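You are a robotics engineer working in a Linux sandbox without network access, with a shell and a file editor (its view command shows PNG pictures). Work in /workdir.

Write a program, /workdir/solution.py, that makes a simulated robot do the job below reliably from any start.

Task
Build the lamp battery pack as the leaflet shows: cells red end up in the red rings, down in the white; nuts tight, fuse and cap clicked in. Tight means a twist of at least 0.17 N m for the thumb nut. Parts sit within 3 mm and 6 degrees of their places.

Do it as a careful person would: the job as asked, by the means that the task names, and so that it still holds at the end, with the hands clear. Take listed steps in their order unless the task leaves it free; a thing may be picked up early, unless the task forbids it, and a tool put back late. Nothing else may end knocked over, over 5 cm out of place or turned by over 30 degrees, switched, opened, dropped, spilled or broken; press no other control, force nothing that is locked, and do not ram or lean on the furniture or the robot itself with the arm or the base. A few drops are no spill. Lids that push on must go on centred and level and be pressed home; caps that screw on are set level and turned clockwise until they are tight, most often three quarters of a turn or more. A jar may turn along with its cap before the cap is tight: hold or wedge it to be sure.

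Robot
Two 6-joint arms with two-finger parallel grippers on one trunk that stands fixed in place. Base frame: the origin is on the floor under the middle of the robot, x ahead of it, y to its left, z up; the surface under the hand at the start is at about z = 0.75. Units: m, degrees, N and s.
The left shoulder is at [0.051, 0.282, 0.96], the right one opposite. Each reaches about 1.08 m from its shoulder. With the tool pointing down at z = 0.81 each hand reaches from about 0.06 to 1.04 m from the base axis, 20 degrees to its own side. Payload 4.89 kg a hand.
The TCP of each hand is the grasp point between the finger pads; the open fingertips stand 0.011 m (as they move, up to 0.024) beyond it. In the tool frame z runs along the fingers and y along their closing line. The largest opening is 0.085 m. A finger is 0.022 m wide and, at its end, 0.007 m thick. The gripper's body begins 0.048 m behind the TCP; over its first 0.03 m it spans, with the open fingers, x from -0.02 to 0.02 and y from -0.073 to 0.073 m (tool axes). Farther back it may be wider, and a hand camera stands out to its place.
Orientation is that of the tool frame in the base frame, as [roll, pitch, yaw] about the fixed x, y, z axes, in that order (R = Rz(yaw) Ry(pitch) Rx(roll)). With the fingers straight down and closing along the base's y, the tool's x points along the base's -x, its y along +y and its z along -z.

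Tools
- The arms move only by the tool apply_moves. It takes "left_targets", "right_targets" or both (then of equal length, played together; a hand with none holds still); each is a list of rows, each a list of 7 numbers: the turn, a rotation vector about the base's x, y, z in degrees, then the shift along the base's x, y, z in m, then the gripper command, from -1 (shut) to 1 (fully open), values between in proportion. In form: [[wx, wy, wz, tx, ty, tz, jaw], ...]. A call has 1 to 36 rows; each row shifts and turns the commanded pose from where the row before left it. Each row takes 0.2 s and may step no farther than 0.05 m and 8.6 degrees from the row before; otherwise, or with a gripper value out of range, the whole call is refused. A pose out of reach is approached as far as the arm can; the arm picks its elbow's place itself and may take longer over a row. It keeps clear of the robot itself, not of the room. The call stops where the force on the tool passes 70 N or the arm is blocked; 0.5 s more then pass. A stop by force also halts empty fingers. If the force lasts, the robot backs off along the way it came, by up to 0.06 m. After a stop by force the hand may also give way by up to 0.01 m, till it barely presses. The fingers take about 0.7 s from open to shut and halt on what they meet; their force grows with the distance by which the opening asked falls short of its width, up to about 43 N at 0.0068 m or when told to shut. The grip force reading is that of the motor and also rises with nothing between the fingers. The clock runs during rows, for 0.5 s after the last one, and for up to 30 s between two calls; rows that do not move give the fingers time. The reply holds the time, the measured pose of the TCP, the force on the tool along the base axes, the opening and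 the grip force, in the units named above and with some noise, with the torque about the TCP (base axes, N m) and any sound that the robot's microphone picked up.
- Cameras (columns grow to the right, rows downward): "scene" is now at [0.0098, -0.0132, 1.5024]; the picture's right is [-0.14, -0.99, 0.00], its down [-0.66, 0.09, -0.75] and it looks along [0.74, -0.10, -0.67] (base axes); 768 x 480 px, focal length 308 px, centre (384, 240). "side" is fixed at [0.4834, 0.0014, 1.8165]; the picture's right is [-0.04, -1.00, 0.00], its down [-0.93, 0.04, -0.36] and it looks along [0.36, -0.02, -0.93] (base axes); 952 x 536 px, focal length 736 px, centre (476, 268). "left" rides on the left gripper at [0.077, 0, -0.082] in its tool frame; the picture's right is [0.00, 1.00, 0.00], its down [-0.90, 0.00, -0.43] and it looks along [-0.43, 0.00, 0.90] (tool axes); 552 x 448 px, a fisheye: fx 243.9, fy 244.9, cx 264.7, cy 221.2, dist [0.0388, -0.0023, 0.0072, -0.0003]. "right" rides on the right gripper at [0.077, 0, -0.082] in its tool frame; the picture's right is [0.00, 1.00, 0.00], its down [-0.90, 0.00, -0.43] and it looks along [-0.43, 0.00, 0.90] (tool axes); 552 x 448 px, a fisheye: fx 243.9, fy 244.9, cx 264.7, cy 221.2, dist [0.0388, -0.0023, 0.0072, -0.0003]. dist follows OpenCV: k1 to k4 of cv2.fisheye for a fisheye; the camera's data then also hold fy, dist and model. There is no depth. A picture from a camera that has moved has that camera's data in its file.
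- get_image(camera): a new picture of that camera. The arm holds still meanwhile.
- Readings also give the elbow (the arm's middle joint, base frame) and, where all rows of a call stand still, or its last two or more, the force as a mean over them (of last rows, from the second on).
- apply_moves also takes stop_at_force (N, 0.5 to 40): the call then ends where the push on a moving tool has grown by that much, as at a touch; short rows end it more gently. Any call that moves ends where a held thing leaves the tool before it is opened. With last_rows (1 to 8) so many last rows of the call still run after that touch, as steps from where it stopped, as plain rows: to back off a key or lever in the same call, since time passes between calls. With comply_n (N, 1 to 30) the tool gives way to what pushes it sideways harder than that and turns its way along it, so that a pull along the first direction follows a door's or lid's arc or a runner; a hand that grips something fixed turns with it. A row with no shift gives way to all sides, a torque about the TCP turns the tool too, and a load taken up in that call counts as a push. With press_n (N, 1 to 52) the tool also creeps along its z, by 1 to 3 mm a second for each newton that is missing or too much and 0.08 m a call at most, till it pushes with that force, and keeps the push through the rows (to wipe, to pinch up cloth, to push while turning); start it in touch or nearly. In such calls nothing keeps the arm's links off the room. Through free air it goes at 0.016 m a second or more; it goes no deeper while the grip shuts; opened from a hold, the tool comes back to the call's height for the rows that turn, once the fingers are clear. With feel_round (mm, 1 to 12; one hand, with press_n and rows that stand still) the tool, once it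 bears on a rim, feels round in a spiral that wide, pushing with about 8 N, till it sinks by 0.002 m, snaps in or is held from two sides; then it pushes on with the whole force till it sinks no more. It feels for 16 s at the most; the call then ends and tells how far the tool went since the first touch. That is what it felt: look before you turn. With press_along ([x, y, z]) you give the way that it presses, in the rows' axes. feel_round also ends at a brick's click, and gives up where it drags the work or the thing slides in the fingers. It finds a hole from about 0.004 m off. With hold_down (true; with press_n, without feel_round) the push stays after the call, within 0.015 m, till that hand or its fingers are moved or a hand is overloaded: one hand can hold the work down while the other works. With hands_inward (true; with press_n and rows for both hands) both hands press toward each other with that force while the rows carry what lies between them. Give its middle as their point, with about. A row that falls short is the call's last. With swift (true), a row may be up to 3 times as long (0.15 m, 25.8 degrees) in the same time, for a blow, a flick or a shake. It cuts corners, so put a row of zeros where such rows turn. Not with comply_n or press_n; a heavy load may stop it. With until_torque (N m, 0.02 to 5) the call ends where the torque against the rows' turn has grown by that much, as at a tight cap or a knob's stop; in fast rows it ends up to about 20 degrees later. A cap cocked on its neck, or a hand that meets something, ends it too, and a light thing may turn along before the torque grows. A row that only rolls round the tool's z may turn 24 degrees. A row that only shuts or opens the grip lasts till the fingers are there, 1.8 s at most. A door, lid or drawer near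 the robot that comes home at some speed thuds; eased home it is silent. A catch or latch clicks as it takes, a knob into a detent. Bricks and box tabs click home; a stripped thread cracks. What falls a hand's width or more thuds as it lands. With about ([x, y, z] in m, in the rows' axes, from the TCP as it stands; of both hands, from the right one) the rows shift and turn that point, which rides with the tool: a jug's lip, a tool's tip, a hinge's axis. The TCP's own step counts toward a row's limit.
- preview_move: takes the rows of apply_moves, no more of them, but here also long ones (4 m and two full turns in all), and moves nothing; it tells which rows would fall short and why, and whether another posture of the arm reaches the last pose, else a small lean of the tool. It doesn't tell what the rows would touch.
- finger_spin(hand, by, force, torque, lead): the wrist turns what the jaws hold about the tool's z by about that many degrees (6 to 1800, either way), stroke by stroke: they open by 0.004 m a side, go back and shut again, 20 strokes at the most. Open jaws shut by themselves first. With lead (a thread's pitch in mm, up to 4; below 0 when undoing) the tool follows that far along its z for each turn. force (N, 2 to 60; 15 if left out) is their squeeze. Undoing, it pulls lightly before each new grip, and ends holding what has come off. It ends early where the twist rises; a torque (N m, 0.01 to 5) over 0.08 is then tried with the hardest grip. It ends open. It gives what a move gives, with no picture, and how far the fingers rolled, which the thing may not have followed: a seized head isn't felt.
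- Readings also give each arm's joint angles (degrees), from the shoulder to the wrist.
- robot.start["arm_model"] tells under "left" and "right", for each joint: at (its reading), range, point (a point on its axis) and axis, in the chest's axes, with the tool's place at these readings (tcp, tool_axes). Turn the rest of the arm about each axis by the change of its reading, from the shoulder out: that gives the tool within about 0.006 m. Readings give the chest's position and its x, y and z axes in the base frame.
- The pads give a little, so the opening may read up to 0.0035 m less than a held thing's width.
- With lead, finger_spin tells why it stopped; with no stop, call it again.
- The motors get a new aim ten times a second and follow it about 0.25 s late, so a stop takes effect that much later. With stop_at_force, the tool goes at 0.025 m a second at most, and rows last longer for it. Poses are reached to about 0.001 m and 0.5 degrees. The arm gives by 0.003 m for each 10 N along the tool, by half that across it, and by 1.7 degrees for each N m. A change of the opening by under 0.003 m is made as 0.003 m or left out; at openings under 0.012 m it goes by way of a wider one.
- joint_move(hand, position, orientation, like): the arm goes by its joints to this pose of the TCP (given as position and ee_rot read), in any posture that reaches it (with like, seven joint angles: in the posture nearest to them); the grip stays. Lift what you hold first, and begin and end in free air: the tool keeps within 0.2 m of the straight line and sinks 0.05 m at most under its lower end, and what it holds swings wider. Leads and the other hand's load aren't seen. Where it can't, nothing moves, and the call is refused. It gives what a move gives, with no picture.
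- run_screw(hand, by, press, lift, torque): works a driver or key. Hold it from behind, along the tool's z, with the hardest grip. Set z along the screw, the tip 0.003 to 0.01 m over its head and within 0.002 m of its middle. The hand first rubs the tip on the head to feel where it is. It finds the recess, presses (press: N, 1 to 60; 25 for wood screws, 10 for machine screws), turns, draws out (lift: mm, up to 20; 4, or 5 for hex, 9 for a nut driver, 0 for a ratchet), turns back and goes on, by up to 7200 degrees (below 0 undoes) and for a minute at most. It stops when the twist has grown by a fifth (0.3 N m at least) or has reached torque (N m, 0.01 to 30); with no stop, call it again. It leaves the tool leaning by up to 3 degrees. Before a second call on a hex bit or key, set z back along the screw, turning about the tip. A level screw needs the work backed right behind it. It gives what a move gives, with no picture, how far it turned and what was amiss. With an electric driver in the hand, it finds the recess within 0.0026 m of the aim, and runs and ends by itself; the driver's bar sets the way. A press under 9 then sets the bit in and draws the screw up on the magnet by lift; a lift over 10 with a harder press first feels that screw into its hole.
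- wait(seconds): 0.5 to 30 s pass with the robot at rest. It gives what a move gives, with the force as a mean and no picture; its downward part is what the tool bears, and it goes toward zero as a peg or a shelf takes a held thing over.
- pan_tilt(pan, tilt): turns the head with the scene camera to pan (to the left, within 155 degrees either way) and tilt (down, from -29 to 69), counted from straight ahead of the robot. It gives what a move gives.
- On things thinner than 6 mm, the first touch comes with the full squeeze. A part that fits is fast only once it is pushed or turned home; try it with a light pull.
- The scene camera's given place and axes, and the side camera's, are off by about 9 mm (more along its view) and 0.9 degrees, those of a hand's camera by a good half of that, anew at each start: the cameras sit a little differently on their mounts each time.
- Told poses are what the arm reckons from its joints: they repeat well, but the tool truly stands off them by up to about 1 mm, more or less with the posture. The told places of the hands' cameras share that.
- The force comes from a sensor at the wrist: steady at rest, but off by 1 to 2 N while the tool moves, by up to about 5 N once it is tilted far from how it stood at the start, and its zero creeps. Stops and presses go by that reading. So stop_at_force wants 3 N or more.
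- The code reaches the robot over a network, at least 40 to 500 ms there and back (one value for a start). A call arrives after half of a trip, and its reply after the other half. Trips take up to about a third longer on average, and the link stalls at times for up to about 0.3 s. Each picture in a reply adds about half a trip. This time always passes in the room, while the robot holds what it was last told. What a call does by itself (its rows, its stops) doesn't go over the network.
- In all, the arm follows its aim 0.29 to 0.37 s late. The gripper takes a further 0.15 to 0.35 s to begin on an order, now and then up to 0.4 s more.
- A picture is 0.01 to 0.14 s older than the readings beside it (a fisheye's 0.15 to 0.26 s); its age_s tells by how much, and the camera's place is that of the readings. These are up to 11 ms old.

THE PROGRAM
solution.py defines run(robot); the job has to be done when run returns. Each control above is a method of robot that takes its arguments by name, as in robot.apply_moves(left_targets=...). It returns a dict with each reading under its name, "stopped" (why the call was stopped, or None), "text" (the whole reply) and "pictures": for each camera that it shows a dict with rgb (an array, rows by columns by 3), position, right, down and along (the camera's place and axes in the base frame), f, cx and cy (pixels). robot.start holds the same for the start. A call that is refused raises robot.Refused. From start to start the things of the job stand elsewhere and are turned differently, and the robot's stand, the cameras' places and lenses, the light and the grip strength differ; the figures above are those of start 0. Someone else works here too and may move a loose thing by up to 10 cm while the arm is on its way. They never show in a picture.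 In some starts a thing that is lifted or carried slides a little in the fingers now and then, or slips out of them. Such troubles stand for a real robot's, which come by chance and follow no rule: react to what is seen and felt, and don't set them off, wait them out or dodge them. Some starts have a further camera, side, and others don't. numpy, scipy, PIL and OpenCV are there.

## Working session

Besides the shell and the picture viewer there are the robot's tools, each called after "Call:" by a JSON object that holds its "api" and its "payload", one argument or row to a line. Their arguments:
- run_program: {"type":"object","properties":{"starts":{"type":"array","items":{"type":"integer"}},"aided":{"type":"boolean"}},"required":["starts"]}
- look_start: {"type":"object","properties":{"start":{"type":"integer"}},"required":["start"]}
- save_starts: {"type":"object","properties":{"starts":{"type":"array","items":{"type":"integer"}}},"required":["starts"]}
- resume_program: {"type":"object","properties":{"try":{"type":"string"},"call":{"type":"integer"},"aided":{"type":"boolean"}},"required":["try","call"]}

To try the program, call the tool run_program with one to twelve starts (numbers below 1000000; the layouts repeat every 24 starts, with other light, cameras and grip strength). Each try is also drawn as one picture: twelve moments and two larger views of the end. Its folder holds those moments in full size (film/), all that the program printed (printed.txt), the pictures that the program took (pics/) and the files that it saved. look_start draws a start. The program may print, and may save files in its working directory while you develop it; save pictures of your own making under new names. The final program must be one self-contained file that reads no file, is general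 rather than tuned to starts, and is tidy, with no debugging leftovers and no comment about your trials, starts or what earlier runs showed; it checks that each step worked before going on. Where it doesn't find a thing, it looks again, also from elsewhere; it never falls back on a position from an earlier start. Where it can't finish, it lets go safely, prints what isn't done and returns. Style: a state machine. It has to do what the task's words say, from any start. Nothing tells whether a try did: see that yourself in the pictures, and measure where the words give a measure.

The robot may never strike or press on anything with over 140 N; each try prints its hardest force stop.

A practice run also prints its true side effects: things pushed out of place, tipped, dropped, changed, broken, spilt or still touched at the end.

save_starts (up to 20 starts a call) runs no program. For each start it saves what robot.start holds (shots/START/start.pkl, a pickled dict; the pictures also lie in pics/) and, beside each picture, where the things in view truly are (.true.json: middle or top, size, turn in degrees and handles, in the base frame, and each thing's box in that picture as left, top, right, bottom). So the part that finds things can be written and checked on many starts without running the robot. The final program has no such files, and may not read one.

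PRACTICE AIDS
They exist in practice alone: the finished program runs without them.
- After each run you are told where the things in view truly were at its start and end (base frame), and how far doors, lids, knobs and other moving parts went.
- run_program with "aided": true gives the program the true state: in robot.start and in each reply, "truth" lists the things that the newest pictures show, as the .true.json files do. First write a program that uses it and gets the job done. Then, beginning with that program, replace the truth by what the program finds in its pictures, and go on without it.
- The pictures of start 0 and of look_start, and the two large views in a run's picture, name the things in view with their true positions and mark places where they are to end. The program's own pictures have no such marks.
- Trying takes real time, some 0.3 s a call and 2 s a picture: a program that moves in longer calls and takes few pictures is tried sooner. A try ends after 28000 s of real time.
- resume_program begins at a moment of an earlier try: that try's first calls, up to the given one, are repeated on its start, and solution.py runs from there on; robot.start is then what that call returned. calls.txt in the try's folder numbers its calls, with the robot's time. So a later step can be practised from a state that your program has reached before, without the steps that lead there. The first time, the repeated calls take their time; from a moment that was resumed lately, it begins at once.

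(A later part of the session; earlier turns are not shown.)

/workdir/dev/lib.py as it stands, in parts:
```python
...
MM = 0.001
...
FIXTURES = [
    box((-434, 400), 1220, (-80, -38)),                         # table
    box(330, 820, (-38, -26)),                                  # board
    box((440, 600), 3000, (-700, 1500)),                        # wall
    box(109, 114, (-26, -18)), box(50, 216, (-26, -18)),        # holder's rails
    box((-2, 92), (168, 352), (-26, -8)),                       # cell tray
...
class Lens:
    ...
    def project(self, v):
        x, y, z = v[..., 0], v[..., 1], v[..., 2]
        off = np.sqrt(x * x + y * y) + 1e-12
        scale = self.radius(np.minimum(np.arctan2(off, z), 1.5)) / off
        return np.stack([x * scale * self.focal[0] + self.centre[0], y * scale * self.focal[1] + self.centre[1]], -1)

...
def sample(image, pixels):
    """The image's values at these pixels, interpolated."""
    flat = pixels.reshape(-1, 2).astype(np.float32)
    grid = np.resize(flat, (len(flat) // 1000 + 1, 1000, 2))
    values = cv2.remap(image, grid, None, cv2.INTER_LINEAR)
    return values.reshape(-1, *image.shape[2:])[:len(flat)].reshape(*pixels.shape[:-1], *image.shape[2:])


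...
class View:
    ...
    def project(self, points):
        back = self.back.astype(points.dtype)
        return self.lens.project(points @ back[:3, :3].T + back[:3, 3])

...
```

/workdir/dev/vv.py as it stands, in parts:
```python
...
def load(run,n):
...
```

Call:
{"api": "run_program", "payload": {
  "starts": [47,55,57,58,59,60,61,63,64,65,67,69],
  "aided": true
}}

```text
start 47: the program ran to its end; ended at 1391 s after 470 calls; force stops 0; side effects: none; picture: runs/027_start47/film.png
truly, at the start (base frame, m): battery cell middle [0.994, -0.006, 0.794], turned 59.0 degrees; battery cell middle [0.915, 0.075, 0.798], turned -90.0 degrees; battery cell middle [0.986, 0.115, 0.794], turned 61.0 degrees; battery cell middle [0.915, 0.175, 0.798], turned -90.0 degrees; battery cell middle [0.849, -0.019, 0.794], turned -29.0 degrees; battery cell middle [0.855, 0.075, 0.798], turned -90.0 degrees; battery cell middle [0.874, 0.298, 0.759], turned -178.0 degrees; battery cell middle [0.855, 0.125, 0.798], turned -90.0 degrees; circuit board middle [0.75, 0.041, 0.794], turned -90.0 degrees; contact plate middle [0.75, -0.38, 0.779], turned -90.0 degrees; pack cover middle [0.938, -0.527, 0.81], turned 27.0 degrees; plug fuse middle [0.657, 0.228, 0.753], turned 114.0 degrees; thumb nut middle [0.607, -0.265, 0.756], turned -174.0 degrees; thumb nut middle [0.794, -0.56, 0.768], turned 60.0 degrees; socket cap middle [0.75, 0.2, 0.777], turned -90.0 degrees
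truly, at the end (base frame, m): battery cell middle [0.819, -0.171, 0.8], turned 58.0 degrees; battery cell middle [0.86, -0.148, 0.8], turned -30.0 degrees; battery cell middle [0.818, -0.124, 0.8], turned 77.0 degrees; battery cell middle [0.818, -0.196, 0.8], turned -165.0 degrees; battery cell middle [0.86, -0.172, 0.8], turned -29.0 degrees; battery cell middle [0.818, -0.147, 0.8], turned -30.0 degrees; battery cell middle [0.861, -0.124, 0.8], turned 12.0 degrees; battery cell middle [0.86, -0.196, 0.8], turned 149.0 degrees; circuit board middle [0.839, -0.08, 0.796], turned -90.0 degrees; contact plate middle [0.84, -0.16, 0.84], turned 90.0 degrees; pack cover middle [0.839, -0.16, 0.822], turned 90.0 degrees; plug fuse middle [0.839, -0.24, 0.792], turned -90.0 degrees; thumb nut middle [0.839, -0.1, 0.86], turned -169.0 degrees; thumb nut middle [0.839, -0.22, 0.86], turned 64.0 degrees; socket cap middle [0.839, -0.16, 0.872], turned -120.0 degrees
truly, parts that move: garage door second panel turns from -150 (shut) to 150 (open) degrees: -0 at the start, -0 to -0 on the way, -0 at the end
The pack is complete.

start 55: the program ran to its end; ended at 1827 s after 678 calls; force stops 0; side effects: none; picture: runs/027_start55/film.png
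truly, at the start (base frame, m): battery cell middle [0.953, 0.118, 0.794], turned -79.0 degrees; battery cell middle [0.915, 0.225, 0.798], turned -90.0 degrees; battery cell middle [0.972, 0.304, 0.794], turned 129.0 degrees; battery cell middle [0.915, 0.325, 0.798], turned -90.0 degrees; battery cell middle [0.81, 0.164, 0.794], turned 167.0 degrees; battery cell middle [0.855, 0.225, 0.798], turned -90.0 degrees; battery cell middle [0.895, 0.365, 0.794], turned -128.0 degrees; battery cell middle [0.855, 0.275, 0.798], turned -90.0 degrees; circuit board middle [0.75, 0.191, 0.794], turned -90.0 degrees; contact plate middle [0.75, -0.23, 0.779], turned -90.0 degrees; pack cover middle [0.972, -0.333, 0.81], turned -140.0 degrees; plug fuse middle [0.773, 0.263, 0.765], turned 16.0 degrees; thumb nut middle [0.614, -0.261, 0.756], turned -37.0 degrees; thumb nut middle [0.785, -0.389, 0.768], turned 119.0 degrees; socket cap middle [0.75, 0.35, 0.777], turned -90.0 degrees
truly, at the end (base frame, m): battery cell middle [0.819, -0.021, 0.8], turned -80.0 degrees; battery cell middle [0.818, -0.045, 0.8], turned 180.0 degrees; battery cell middle [0.861, -0.022, 0.8], turned 68.0 degrees; battery cell middle [0.861, 0.002, 0.8], turned 179.0 degrees; battery cell middle [0.819, 0.027, 0.8], turned -149.0 degrees; battery cell middle [0.819, 0.003, 0.8], turned 180.0 degrees; battery cell middle [0.862, 0.026, 0.8], turned -158.0 degrees; battery cell middle [0.86, -0.046, 0.8], turned -101.0 degrees; circuit board middle [0.841, 0.07, 0.796], turned -90.0 degrees; contact plate middle [0.84, -0.01, 0.84], turned -91.0 degrees; pack cover middle [0.84, -0.009, 0.822], turned -91.0 degrees; plug fuse middle [0.839, -0.09, 0.792], turned -90.0 degrees; thumb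 nut middle [0.841, 0.05, 0.86], turned -20.0 degrees; thumb nut middle [0.839, -0.069, 0.86], turned 148.0 degrees; socket cap middle [0.84, -0.009, 0.872], turned -105.0 degrees
Setback in carry: the cell has left the left hand
Setback in carry: the thumb nut has left the right hand
Setback in grasp: the fingers met something on their way down to the thumb nut
Setback in grasp: the fingers met something on their way down to the thumb nut
Setback in grasp: the fingers met something on their way down to the thumb nut
Setback in grasp: the fingers met something on their way down to the thumb nut
Setback in grasp: the fingers met something on their way down to the thumb nut
Setback in grasp: the fingers met something on their way down to the thumb nut
Setback in grasp: the fingers met something on their way down to the thumb nut
Setback in grasp: the fingers met something on their way down to the thumb nut
Setback in grasp: the fingers met something on their way down to the thumb nut
The pack is complete.

start 57: the program ran to its end; ended at 1516 s after 480 calls; force stops 0; side effects: none; picture: runs/027_start57/film.png
truly, at the start (base frame, m): battery cell middle [0.983, -0.094, 0.794], turned 53.0 degrees; battery cell middle [0.915, 0.125, 0.798], turned -90.0 degrees; battery cell middle [1.057, 0.142, 0.759], turned 64.0 degrees; battery cell middle [0.915, 0.225, 0.798], turned -90.0 degrees; battery cell middle [0.863, 0.021, 0.794], turned 47.0 degrees; battery cell middle [0.855, 0.125, 0.798], turned -90.0 degrees; battery cell middle [0.79, 0.259, 0.794], turned -54.0 degrees; battery cell middle [0.855, 0.175, 0.798], turned -90.0 degrees; circuit board middle [0.75, 0.091, 0.794], turned -90.0 degrees; contact plate middle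 [0.75, -0.33, 0.779], turned -90.0 degrees; pack cover middle [0.936, -0.405, 0.81], turned 89.0 degrees; plug fuse middle [0.685, 0.181, 0.765], turned 134.0 degrees; thumb nut middle [0.707, -0.17, 0.768], turned -40.0 degrees; thumb nut middle [0.78, -0.537, 0.762], turned 179.0 degrees; socket cap middle [0.75, 0.25, 0.777], turned -90.0 degrees
truly, at the end (base frame, m): battery cell middle [0.819, -0.121, 0.8], turned 37.0 degrees; battery cell middle [0.818, -0.145, 0.8], turned -165.0 degrees; battery cell middle [0.861, -0.074, 0.8], turned 138.0 degrees; battery cell middle [0.86, -0.145, 0.8], turned -75.0 degrees; battery cell middle [0.819, -0.073, 0.8], turned 76.0 degrees; battery cell middle [0.818, -0.097, 0.8], turned -166.0 degrees; battery cell middle [0.861, -0.121, 0.8], turned -100.0 degrees; battery cell middle [0.86, -0.097, 0.8], turned -32.0 degrees; circuit board middle [0.84, -0.03, 0.796], turned -91.0 degrees; contact plate middle [0.84, -0.11, 0.84], turned 90.0 degrees; pack cover middle [0.84, -0.109, 0.822], turned 89.0 degrees; plug fuse middle [0.839, -0.189, 0.792], turned -91.0 degrees; thumb nut middle [0.84, -0.049, 0.86], turned -49.0 degrees; thumb nut middle [0.839, -0.169, 0.86], turned -131.0 degrees; socket cap middle [0.84, -0.109, 0.872], turned -120.0 degrees
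The pack is complete.

start 58: the program ran to its end; ended at 1385 s after 462 calls; force stops 0; side effects: none; picture: runs/027_start58/film.png
truly, at the start (base frame, m): battery cell middle [0.945, 0.102, 0.794], turned -13.0 degrees; battery cell middle [0.915, 0.175, 0.798], turned -90.0 degrees; battery cell middle [0.959, 0.246, 0.794], turned -101.0 degrees; battery cell middle [0.915, 0.275, 0.798], turned -90.0 degrees; battery cell middle [0.855, 0.125, 0.798], turned -90.0 degrees; battery cell middle [0.855, 0.175, 0.798], turned -90.0 degrees; battery cell middle [0.883, 0.327, 0.794], turned 35.0 degrees; battery cell middle [0.855, 0.225, 0.798], turned -90.0 degrees; circuit board middle [0.75, 0.141, 0.794], turned -90.0 degrees; contact plate middle [0.75, -0.28, 0.779], turned -90.0 degrees; pack cover middle [0.864, -0.435, 0.81], turned 93.0 degrees; plug fuse middle [0.637, 0.16, 0.753], turned 58.0 degrees; thumb nut middle [0.691, -0.113, 0.768], turned 178.0 degrees; thumb nut middle [1.016, -0.307, 0.762], turned 169.0 degrees; socket cap middle [0.75, 0.3, 0.777], turned -90.0 degrees; cell holder middle [0.84, -0.06, 0.814], turned -90.0 degrees
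truly, at the end (base frame, m): battery cell middle [0.818, -0.072, 0.8], turned -28.0 degrees; battery cell middle [0.818, -0.096, 0.8], turned -180.0 degrees; battery cell middle [0.86, -0.072, 0.8], turned -146.0 degrees; battery cell middle [0.86, -0.096, 0.8], turned -90.0 degrees; battery cell middle [0.818, -0.024, 0.8], turned -45.0 degrees; battery cell middle [0.818, -0.048, 0.8], turned -165.0 degrees; battery cell middle [0.86, -0.024, 0.8], turned -10.0 degrees; battery cell middle [0.86, -0.048, 0.8], turned 180.0 degrees; circuit board middle [0.839, 0.02, 0.796], turned -90.0 degrees; contact plate middle [0.839, -0.06, 0.84], turned -90.0 degrees; pack cover middle [0.84, -0.06, 0.822], turned 90.0 degrees; plug fuse middle [0.839, -0.14, 0.792], turned -90.0 degrees; thumb nut middle [0.839, -0.12, 0.86], turned 171.0 degrees; thumb nut middle [0.839, 0.0, 0.86], turned 174.0 degrees; socket cap middle [0.84, -0.06, 0.872], turned -119.0 degrees
Setback in carry: the contact plate has left the right hand
The pack is complete.

start 59: the program ran to its end; ended at 1397 s after 446 calls; force stops 0; side effects: none; picture: runs/027_start59/film.png
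truly, at the start (base frame, m): battery cell middle [0.976, -0.02, 0.794], turned -39.0 degrees; battery cell middle [0.915, 0.075, 0.798], turned -90.0 degrees; battery cell middle [0.962, 0.125, 0.794], turned -103.0 degrees; battery cell middle [0.915, 0.175, 0.798], turned -90.0 degrees; battery cell middle [0.844, -0.041, 0.794], turned 81.0 degrees; battery cell middle [0.855, 0.075, 0.798], turned -90.0 degrees; battery cell middle [0.802, 0.193, 0.794], turned 4.0 degrees; battery cell middle [0.855, 0.125, 0.798], turned -90.0 degrees; circuit board middle [0.75, 0.041, 0.794], turned -90.0 degrees; contact plate middle [0.75, -0.38, 0.779], turned -90.0 degrees; pack cover middle [0.91, -0.43, 0.81], turned -90.0 degrees; plug fuse middle [0.65, -0.126, 0.753], turned 59.0 degrees; thumb nut middle [0.726, -0.584, 0.762], turned 0.0 degrees; thumb nut middle [0.81, -0.483, 0.768], turned -114.0 degrees; socket cap middle [0.75, 0.2, 0.777], turned -90.0 degrees; cell holder middle [0.84, -0.16, 0.814], turned -90.0 degrees
truly, at the end (base frame, m): battery cell middle [0.82, -0.124, 0.8], turned -54.0 degrees; battery cell middle [0.861, -0.149, 0.8], turned -32.0 degrees; battery cell middle [0.819, -0.172, 0.8], turned -119.0 degrees; battery cell middle [0.819, -0.196, 0.8], turned -165.0 degrees; battery cell middle [0.861, -0.173, 0.8], turned 66.0 degrees; battery cell middle [0.819, -0.148, 0.8], turned -32.0 degrees; battery cell middle [0.862, -0.124, 0.8], turned 48.0 degrees; battery cell middle [0.86, -0.197, 0.8], turned 148.0 degrees; circuit board middle [0.841, -0.08, 0.796], turned -91.0 degrees; contact plate middle [0.84, -0.16, 0.84], turned 90.0 degrees; pack cover middle [0.84, -0.16, 0.822], turned -91.0 degrees; plug fuse middle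 [0.839, -0.24, 0.792], turned -90.0 degrees; thumb nut middle [0.839, -0.22, 0.86], turned 10.0 degrees; thumb nut middle [0.841, -0.1, 0.86], turned -92.0 degrees; socket cap middle [0.84, -0.16, 0.872], turned -120.0 degrees
The pack is complete.

start 60: the program ran to its end; ended at 1974 s after 608 calls; force stops 0; side effects: none; picture: runs/027_start60/film.png
truly, at the start (base frame, m): battery cell middle [1.034, -0.192, 0.778], turned -91.0 degrees; battery cell middle [0.915, 0.125, 0.798], turned -90.0 degrees; battery cell middle [1.051, 0.174, 0.759], turned -89.0 degrees; battery cell middle [0.915, 0.225, 0.798], turned -90.0 degrees; battery cell middle [0.874, 0.02, 0.794], turned -144.0 degrees; battery cell middle [0.855, 0.125, 0.798], turned -90.0 degrees; battery cell middle [0.819, 0.227, 0.794], turned -168.0 degrees; battery cell middle [0.855, 0.175, 0.798], turned -90.0 degrees; circuit board middle [0.75, 0.091, 0.794], turned -90.0 degrees; contact plate middle [0.75, -0.33, 0.779], turned -90.0 degrees; pack cover middle [0.926, -0.365, 0.81], turned -41.0 degrees; plug fuse middle [0.661, 0.245, 0.753], turned 3.0 degrees; thumb nut middle [0.685, -0.3, 0.768], turned -16.0 degrees; thumb nut middle [0.857, -0.496, 0.768], turned -101.0 degrees; socket cap middle [0.75, 0.25, 0.777], turned -90.0 degrees; cell holder middle [0.84, -0.11, 0.814], turned -90.0 degrees
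truly, at the end (base frame, m): battery cell middle [0.86, -0.122, 0.8], turned 174.0 degrees; battery cell middle [0.818, -0.145, 0.8], turned -166.0 degrees; battery cell middle [0.861, -0.073, 0.8], turned -64.0 degrees; battery cell middle [0.861, -0.145, 0.8], turned -75.0 degrees; battery cell middle [0.818, -0.074, 0.8], turned -115.0 degrees; battery cell middle [0.819, -0.097, 0.8], turned -166.0 degrees; battery cell middle [0.818, -0.121, 0.8], turned 162.0 degrees; battery cell middle [0.861, -0.097, 0.8], turned -31.0 degrees; circuit board middle [0.839, -0.03, 0.796], turned -90.0 degrees; contact plate middle [0.84, -0.109, 0.84], turned 90.0 degrees; pack cover middle [0.84, -0.11, 0.822], turned -90.0 degrees; plug fuse middle [0.839, -0.19, 0.792], turned -90.0 degrees; thumb nut middle [0.839, -0.05, 0.86], turned -8.0 degrees; thumb nut middle [0.839, -0.17, 0.86], turned -77.0 degrees; socket cap middle [0.84, -0.11, 0.872], turned -120.0 degrees
truly, parts that move: garage door second panel turns from -150 (shut) to 150 (open) degrees: -0 at the start, -0 to -0 on the way, -0 at the end
Setback in grasp: the cell has left the left hand
Setback in grasp: the cover has left the right hand
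The pack is complete.

start 61: the program ran to its end; ended at 1331 s after 429 calls; force stops 0; side effects: none; picture: runs/027_start61/film.png
truly, at the start (base frame, m): battery cell middle [0.915, -0.055, 0.794], turned -112.0 degrees; battery cell middle [0.915, 0.175, 0.798], turned -90.0 degrees; battery cell middle [0.96, 0.252, 0.794], turned -81.0 degrees; battery cell middle [0.915, 0.275, 0.798], turned -90.0 degrees; battery cell middle [0.86, 0.076, 0.794], turned -179.0 degrees; battery cell middle [0.855, 0.175, 0.798], turned -90.0 degrees; battery cell middle [0.804, 0.28, 0.794], turned 175.0 degrees; battery cell middle [0.855, 0.225, 0.798], turned -90.0 degrees; circuit board middle [0.75, 0.141, 0.794], turned -90.0 degrees; contact plate middle [0.75, -0.28, 0.779], turned -90.0 degrees; pack cover middle [0.867, -0.349, 0.81], turned 95.0 degrees; plug fuse middle [0.682, 0.346, 0.765], turned 67.0 degrees; thumb nut middle [0.751, -0.096, 0.768], turned 66.0 degrees; thumb nut middle [1.004, -0.347, 0.768], turned -134.0 degrees; socket cap middle [0.75, 0.3, 0.777], turned -90.0 degrees
truly, at the end (base frame, m): battery cell middle [0.86, -0.071, 0.8], turned -112.0 degrees; battery cell middle [0.818, -0.095, 0.8], turned 178.0 degrees; battery cell middle [0.818, -0.071, 0.8], turned -96.0 degrees; battery cell middle [0.86, -0.096, 0.8], turned -90.0 degrees; battery cell middle [0.819, -0.023, 0.8], turned -134.0 degrees; battery cell middle [0.819, -0.047, 0.8], turned -165.0 degrees; battery cell middle [0.86, -0.023, 0.8], turned 129.0 degrees; battery cell middle [0.861, -0.047, 0.8], turned 180.0 degrees; circuit board middle [0.84, 0.021, 0.796], turned -90.0 degrees; contact plate middle [0.84, -0.06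, 0.84], turned -90.0 degrees; pack cover middle [0.84, -0.06, 0.822], turned 90.0 degrees; plug fuse middle [0.84, -0.139, 0.792], turned -90.0 degrees; thumb nut middle [0.839, -0.119, 0.86], turned 55.0 degrees; thumb nut middle [0.84, 0.001, 0.86], turned -131.0 degrees; socket cap middle [0.84, -0.06, 0.872], turned -120.0 degrees
The pack is complete.

start 63: the program ran to its end; ended at 1449 s after 480 calls; force stops 0; side effects: none; picture: runs/027_start63/film.png
truly, at the start (base frame, m): battery cell middle [0.951, 0.087, 0.794], turned -118.0 degrees; battery cell middle [0.915, 0.175, 0.798], turned -90.0 degrees; battery cell middle [0.981, 0.231, 0.794], turned -34.0 degrees; battery cell middle [0.915, 0.275, 0.798], turned -90.0 degrees; battery cell middle [0.817, 0.102, 0.794], turned -43.0 degrees; battery cell middle [0.855, 0.175, 0.798], turned -90.0 degrees; battery cell middle [0.869, 0.393, 0.759], turned -173.0 degrees; battery cell middle [0.855, 0.225, 0.798], turned -90.0 degrees; circuit board middle [0.75, 0.141, 0.794], turned -90.0 degrees; contact plate middle [0.75, -0.28, 0.779], turned -90.0 degrees; pack cover middle [0.967, -0.334, 0.81], turned 78.0 degrees; plug fuse middle [0.697, 0.223, 0.765], turned -66.0 degrees; thumb nut middle [0.716, -0.481, 0.762], turned 178.0 degrees; thumb nut middle [0.8, -0.461, 0.768], turned 19.0 degrees; socket cap middle [0.75, 0.3, 0.777], turned -90.0 degrees
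truly, at the end (base frame, m): battery cell middle [0.819, -0.072, 0.8], turned -133.0 degrees; battery cell middle [0.819, -0.096, 0.8], turned 175.0 degrees; battery cell middle [0.861, -0.072, 0.8], turned -79.0 degrees; battery cell middle [0.861, -0.095, 0.8], turned 11.0 degrees; battery cell middle [0.819, -0.024, 0.8], turned 0.0 degrees; battery cell middle [0.819, -0.048, 0.8], turned -165.0 degrees; battery cell middle [0.86, -0.024, 0.8], turned 146.0 degrees; battery cell middle [0.861, -0.048, 0.8], turned -180.0 degrees; circuit board middle [0.839, 0.02, 0.796], turned -90.0 degrees; contact plate middle [0.84, -0.059, 0.84], turned -90.0 degrees; pack cover middle [0.84, -0.06, 0.822], turned 90.0 degrees; plug fuse middle [0.84, -0.14, 0.792], turned -90.0 degrees; thumb nut middle [0.84, 0.0, 0.86], turned -8.0 degrees; thumb nut middle [0.84, -0.12, 0.86], turned 44.0 degrees; socket cap middle [0.84, -0.06, 0.872], turned -120.0 degrees
truly, parts that move: garage door second panel turns from -150 (shut) to 150 (open) degrees: -0 at the start, -0 to -0 on the way, -0 at the end
Setback in carry: the cell has left the left hand
The pack is complete.

start 64: the program ran to its end; ended at 1594 s after 489 calls; force stops 0; side effects: none; picture: runs/027_start64/film.png
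truly, at the start (base frame, m): battery cell middle [0.948, -0.163, 0.794], turned -158.0 degrees; battery cell middle [0.915, 0.075, 0.798], turned -90.0 degrees; battery cell middle [0.944, 0.111, 0.794], turned 141.0 degrees; battery cell middle [0.915, 0.175, 0.798], turned -90.0 degrees; battery cell middle [0.859, -0.034, 0.794], turned -143.0 degrees; battery cell middle [0.855, 0.075, 0.798], turned -90.0 degrees; battery cell middle [0.798, 0.218, 0.794], turned -85.0 degrees; battery cell middle [0.855, 0.125, 0.798], turned -90.0 degrees; circuit board middle [0.75, 0.041, 0.794], turned -90.0 degrees; contact plate middle [0.75, -0.38, 0.779], turned -90.0 degrees; pack cover middle [0.901, -0.384, 0.81], turned 6.0 degrees; plug fuse middle [0.705, 0.231, 0.765], turned 86.0 degrees; thumb nut middle [0.554, -0.271, 0.756], turned 159.0 degrees; thumb nut middle [0.81, -0.476, 0.768], turned 16.0 degrees; socket cap middle [0.75, 0.2, 0.777], turned -90.0 degrees
truly, at the end (base frame, m): battery cell middle [0.819, -0.124, 0.8], turned -158.0 degrees; battery cell middle [0.861, -0.149, 0.8], turned -31.0 degrees; battery cell middle [0.819, -0.172, 0.8], turned 125.0 degrees; battery cell middle [0.819, -0.196, 0.8], turned -165.0 degrees; battery cell middle [0.86, -0.173, 0.8], turned -143.0 degrees; battery cell middle [0.819, -0.148, 0.8], turned -30.0 degrees; battery cell middle [0.861, -0.125, 0.8], turned -29.0 degrees; battery cell middle [0.861, -0.196, 0.8], turned 149.0 degrees; circuit board middle [0.84, -0.08, 0.796], turned -90.0 degrees; contact plate middle [0.84, -0.161, 0.84], turned 90.0 degrees; pack cover middle [0.84, -0.16, 0.822], turned 90.0 degrees; plug fuse middle [0.84, -0.241, 0.792], turned -90.0 degrees; thumb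 nut middle [0.84, -0.101, 0.86], turned 166.0 degrees; thumb nut middle [0.839, -0.221, 0.86], turned 19.0 degrees; socket cap middle [0.84, -0.16, 0.872], turned -120.0 degrees
Setback in grasp: the cover has left the right hand
The pack is complete.

start 65: the program ran to its end; ended at 1790 s after 600 calls; force stops 0; side effects: none; picture: runs/027_start65/film.png
truly, at the start (base frame, m): battery cell middle [0.995, -0.253, 0.794], turned 102.0 degrees; battery cell middle [0.915, 0.075, 0.798], turned -90.0 degrees; battery cell middle [0.996, 0.141, 0.794], turned 65.0 degrees; battery cell middle [0.915, 0.175, 0.798], turned -90.0 degrees; battery cell middle [0.805, -0.017, 0.794], turned 19.0 degrees; battery cell middle [0.855, 0.075, 0.798], turned -90.0 degrees; battery cell middle [0.879, 0.304, 0.759], turned 155.0 degrees; battery cell middle [0.855, 0.125, 0.798], turned -90.0 degrees; circuit board middle [0.75, 0.041, 0.794], turned -90.0 degrees; contact plate middle [0.75, -0.38, 0.779], turned -90.0 degrees; pack cover middle [0.921, -0.539, 0.81], turned -163.0 degrees; plug fuse middle [0.653, -0.079, 0.753], turned -176.0 degrees; thumb nut middle [0.677, -0.245, 0.768], turned 146.0 degrees; thumb nut middle [0.965, -0.418, 0.768], turned -98.0 degrees; socket cap middle [0.75, 0.2, 0.777], turned -90.0 degrees
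truly, at the end (base frame, m): battery cell middle [0.819, -0.124, 0.8], turned 103.0 degrees; battery cell middle [0.861, -0.148, 0.8], turned -29.0 degrees; battery cell middle [0.819, -0.172, 0.8], turned 50.0 degrees; battery cell middle [0.819, -0.196, 0.8], turned -172.0 degrees; battery cell middle [0.86, -0.171, 0.8], turned 19.0 degrees; battery cell middle [0.819, -0.148, 0.8], turned -30.0 degrees; battery cell middle [0.861, -0.124, 0.8], turned -161.0 degrees; battery cell middle [0.861, -0.196, 0.8], turned 147.0 degrees; circuit board middle [0.84, -0.08, 0.796], turned -90.0 degrees; contact plate middle [0.84, -0.16, 0.84], turned 90.0 degrees; pack cover middle [0.84, -0.16, 0.822], turned -90.0 degrees; plug fuse middle [0.841, -0.24, 0.792], turned -89.0 degrees; thumb nut middle [0.84, -0.1, 0.86], turned 152.0 degrees; thumb nut middle [0.84, -0.22, 0.86], turned -91.0 degrees; socket cap middle [0.84, -0.16, 0.872], turned -120.0 degrees
truly, parts that move: garage door second panel turns from -150 (shut) to 150 (open) degrees: -0 at the start, -0 to -0 on the way, -0 at the end
Setback in carry: the circuit board has left the right hand
Setback in grasp: the circuit board has left the right hand
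Setback in grasp: the fingers missed the fuse
The pack is complete.

start 67: the program ran to its end; ended at 1456 s after 475 calls; force stops 0; side effects: none; picture: runs/027_start67/film.png
truly, at the start (base frame, m): battery cell middle [0.945, 0.065, 0.794], turned -177.0 degrees; battery cell middle [0.915, 0.225, 0.798], turned -90.0 degrees; battery cell middle [0.962, 0.271, 0.794], turned 166.0 degrees; battery cell middle [0.915, 0.325, 0.798], turned -90.0 degrees; battery cell middle [0.881, 0.118, 0.794], turned 90.0 degrees; battery cell middle [0.855, 0.225, 0.798], turned -90.0 degrees; battery cell middle [0.895, 0.445, 0.759], turned 175.0 degrees; battery cell middle [0.855, 0.275, 0.798], turned -90.0 degrees; circuit board middle [0.75, 0.191, 0.794], turned -90.0 degrees; contact plate middle [0.75, -0.23, 0.779], turned -90.0 degrees; pack cover middle [0.916, -0.365, 0.81], turned -91.0 degrees; plug fuse middle [0.77, 0.115, 0.765], turned -126.0 degrees; thumb nut middle [0.68, -0.202, 0.768], turned 106.0 degrees; thumb nut middle [0.835, -0.265, 0.768], turned 56.0 degrees; socket cap middle [0.75, 0.35, 0.777], turned -90.0 degrees; cell holder middle [0.84, -0.01, 0.814], turned -90.0 degrees
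truly, at the end (base frame, m): battery cell middle [0.819, -0.021, 0.8], turned -177.0 degrees; battery cell middle [0.819, -0.045, 0.8], turned 174.0 degrees; battery cell middle [0.861, -0.021, 0.8], turned 105.0 degrees; battery cell middle [0.861, -0.045, 0.8], turned -180.0 degrees; battery cell middle [0.82, 0.027, 0.8], turned 135.0 degrees; battery cell middle [0.82, 0.003, 0.8], turned -175.0 degrees; battery cell middle [0.862, 0.027, 0.8], turned 86.0 degrees; battery cell middle [0.862, 0.002, 0.8], turned 179.0 degrees; circuit board middle [0.841, 0.071, 0.796], turned -90.0 degrees; contact plate middle [0.84, -0.009, 0.84], turned -90.0 degrees; pack cover middle [0.841, -0.009, 0.822], turned -90.0 degrees; plug fuse middle [0.84, -0.089, 0.792], turned -90.0 degrees; thumb nut middle [0.84, 0.051, 0.86], turned 126.0 degrees; thumb nut middle [0.84, -0.069, 0.86], turned 54.0 degrees; socket cap middle [0.841, -0.009, 0.872], turned -95.0 degrees
truly, parts that move: garage door second panel turns from -150 (shut) to 150 (open) degrees: -0 at the start, -0 to -0 on the way, -0 at the end
Setback in grasp: the cell has left the left hand
The pack is complete.

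start 69: the program ran to its end; ended at 1381 s after 471 calls; force stops 0; side effects: none; picture: runs/027_start69/film.png
truly, at the start (base frame, m): battery cell middle [0.961, -0.006, 0.794], turned -86.0 degrees; battery cell middle [0.915, 0.125, 0.798], turned -90.0 degrees; battery cell middle [0.992, 0.159, 0.794], turned 143.0 degrees; battery cell middle [0.915, 0.225, 0.798], turned -90.0 degrees; battery cell middle [0.8, 0.076, 0.794], turned -31.0 degrees; battery cell middle [0.855, 0.125, 0.798], turned -90.0 degrees; battery cell middle [0.856, 0.27, 0.794], turned 0.0 degrees; battery cell middle [0.855, 0.175, 0.798], turned -90.0 degrees; circuit board middle [0.75, 0.091, 0.794], turned -90.0 degrees; contact plate middle [0.75, -0.33, 0.779], turned -90.0 degrees; pack cover middle [0.91, -0.38, 0.81], turned -90.0 degrees; plug fuse middle [0.779, -0.107, 0.77], turned -156.0 degrees; thumb nut middle [0.76, -0.168, 0.768], turned 113.0 degrees; thumb nut middle [0.894, -0.505, 0.768], turned 58.0 degrees; socket cap middle [0.75, 0.25, 0.777], turned -90.0 degrees
truly, at the end (base frame, m): battery cell middle [0.818, -0.121, 0.8], turned -86.0 degrees; battery cell middle [0.819, -0.146, 0.8], turned -168.0 degrees; battery cell middle [0.818, -0.073, 0.8], turned 158.0 degrees; battery cell middle [0.861, -0.145, 0.8], turned -75.0 degrees; battery cell middle [0.861, -0.122, 0.8], turned -43.0 degrees; battery cell middle [0.819, -0.098, 0.8], turned -168.0 degrees; battery cell middle [0.861, -0.074, 0.8], turned -1.0 degrees; battery cell middle [0.861, -0.097, 0.8], turned -31.0 degrees; circuit board middle [0.84, -0.03, 0.796], turned -91.0 degrees; contact plate middle [0.839, -0.11, 0.84], turned 90.0 degrees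; pack cover middle [0.84, -0.11, 0.822], turned -90.0 degrees; plug fuse middle [0.839, -0.19, 0.792], turned -90.0 degrees; thumb nut middle [0.84, -0.05, 0.86], turned 105.0 degrees; thumb nut middle [0.839, -0.17, 0.86], turned 78.0 degrees; socket cap middle [0.84, -0.11, 0.872], turned -121.0 degrees
The pack is complete.
```

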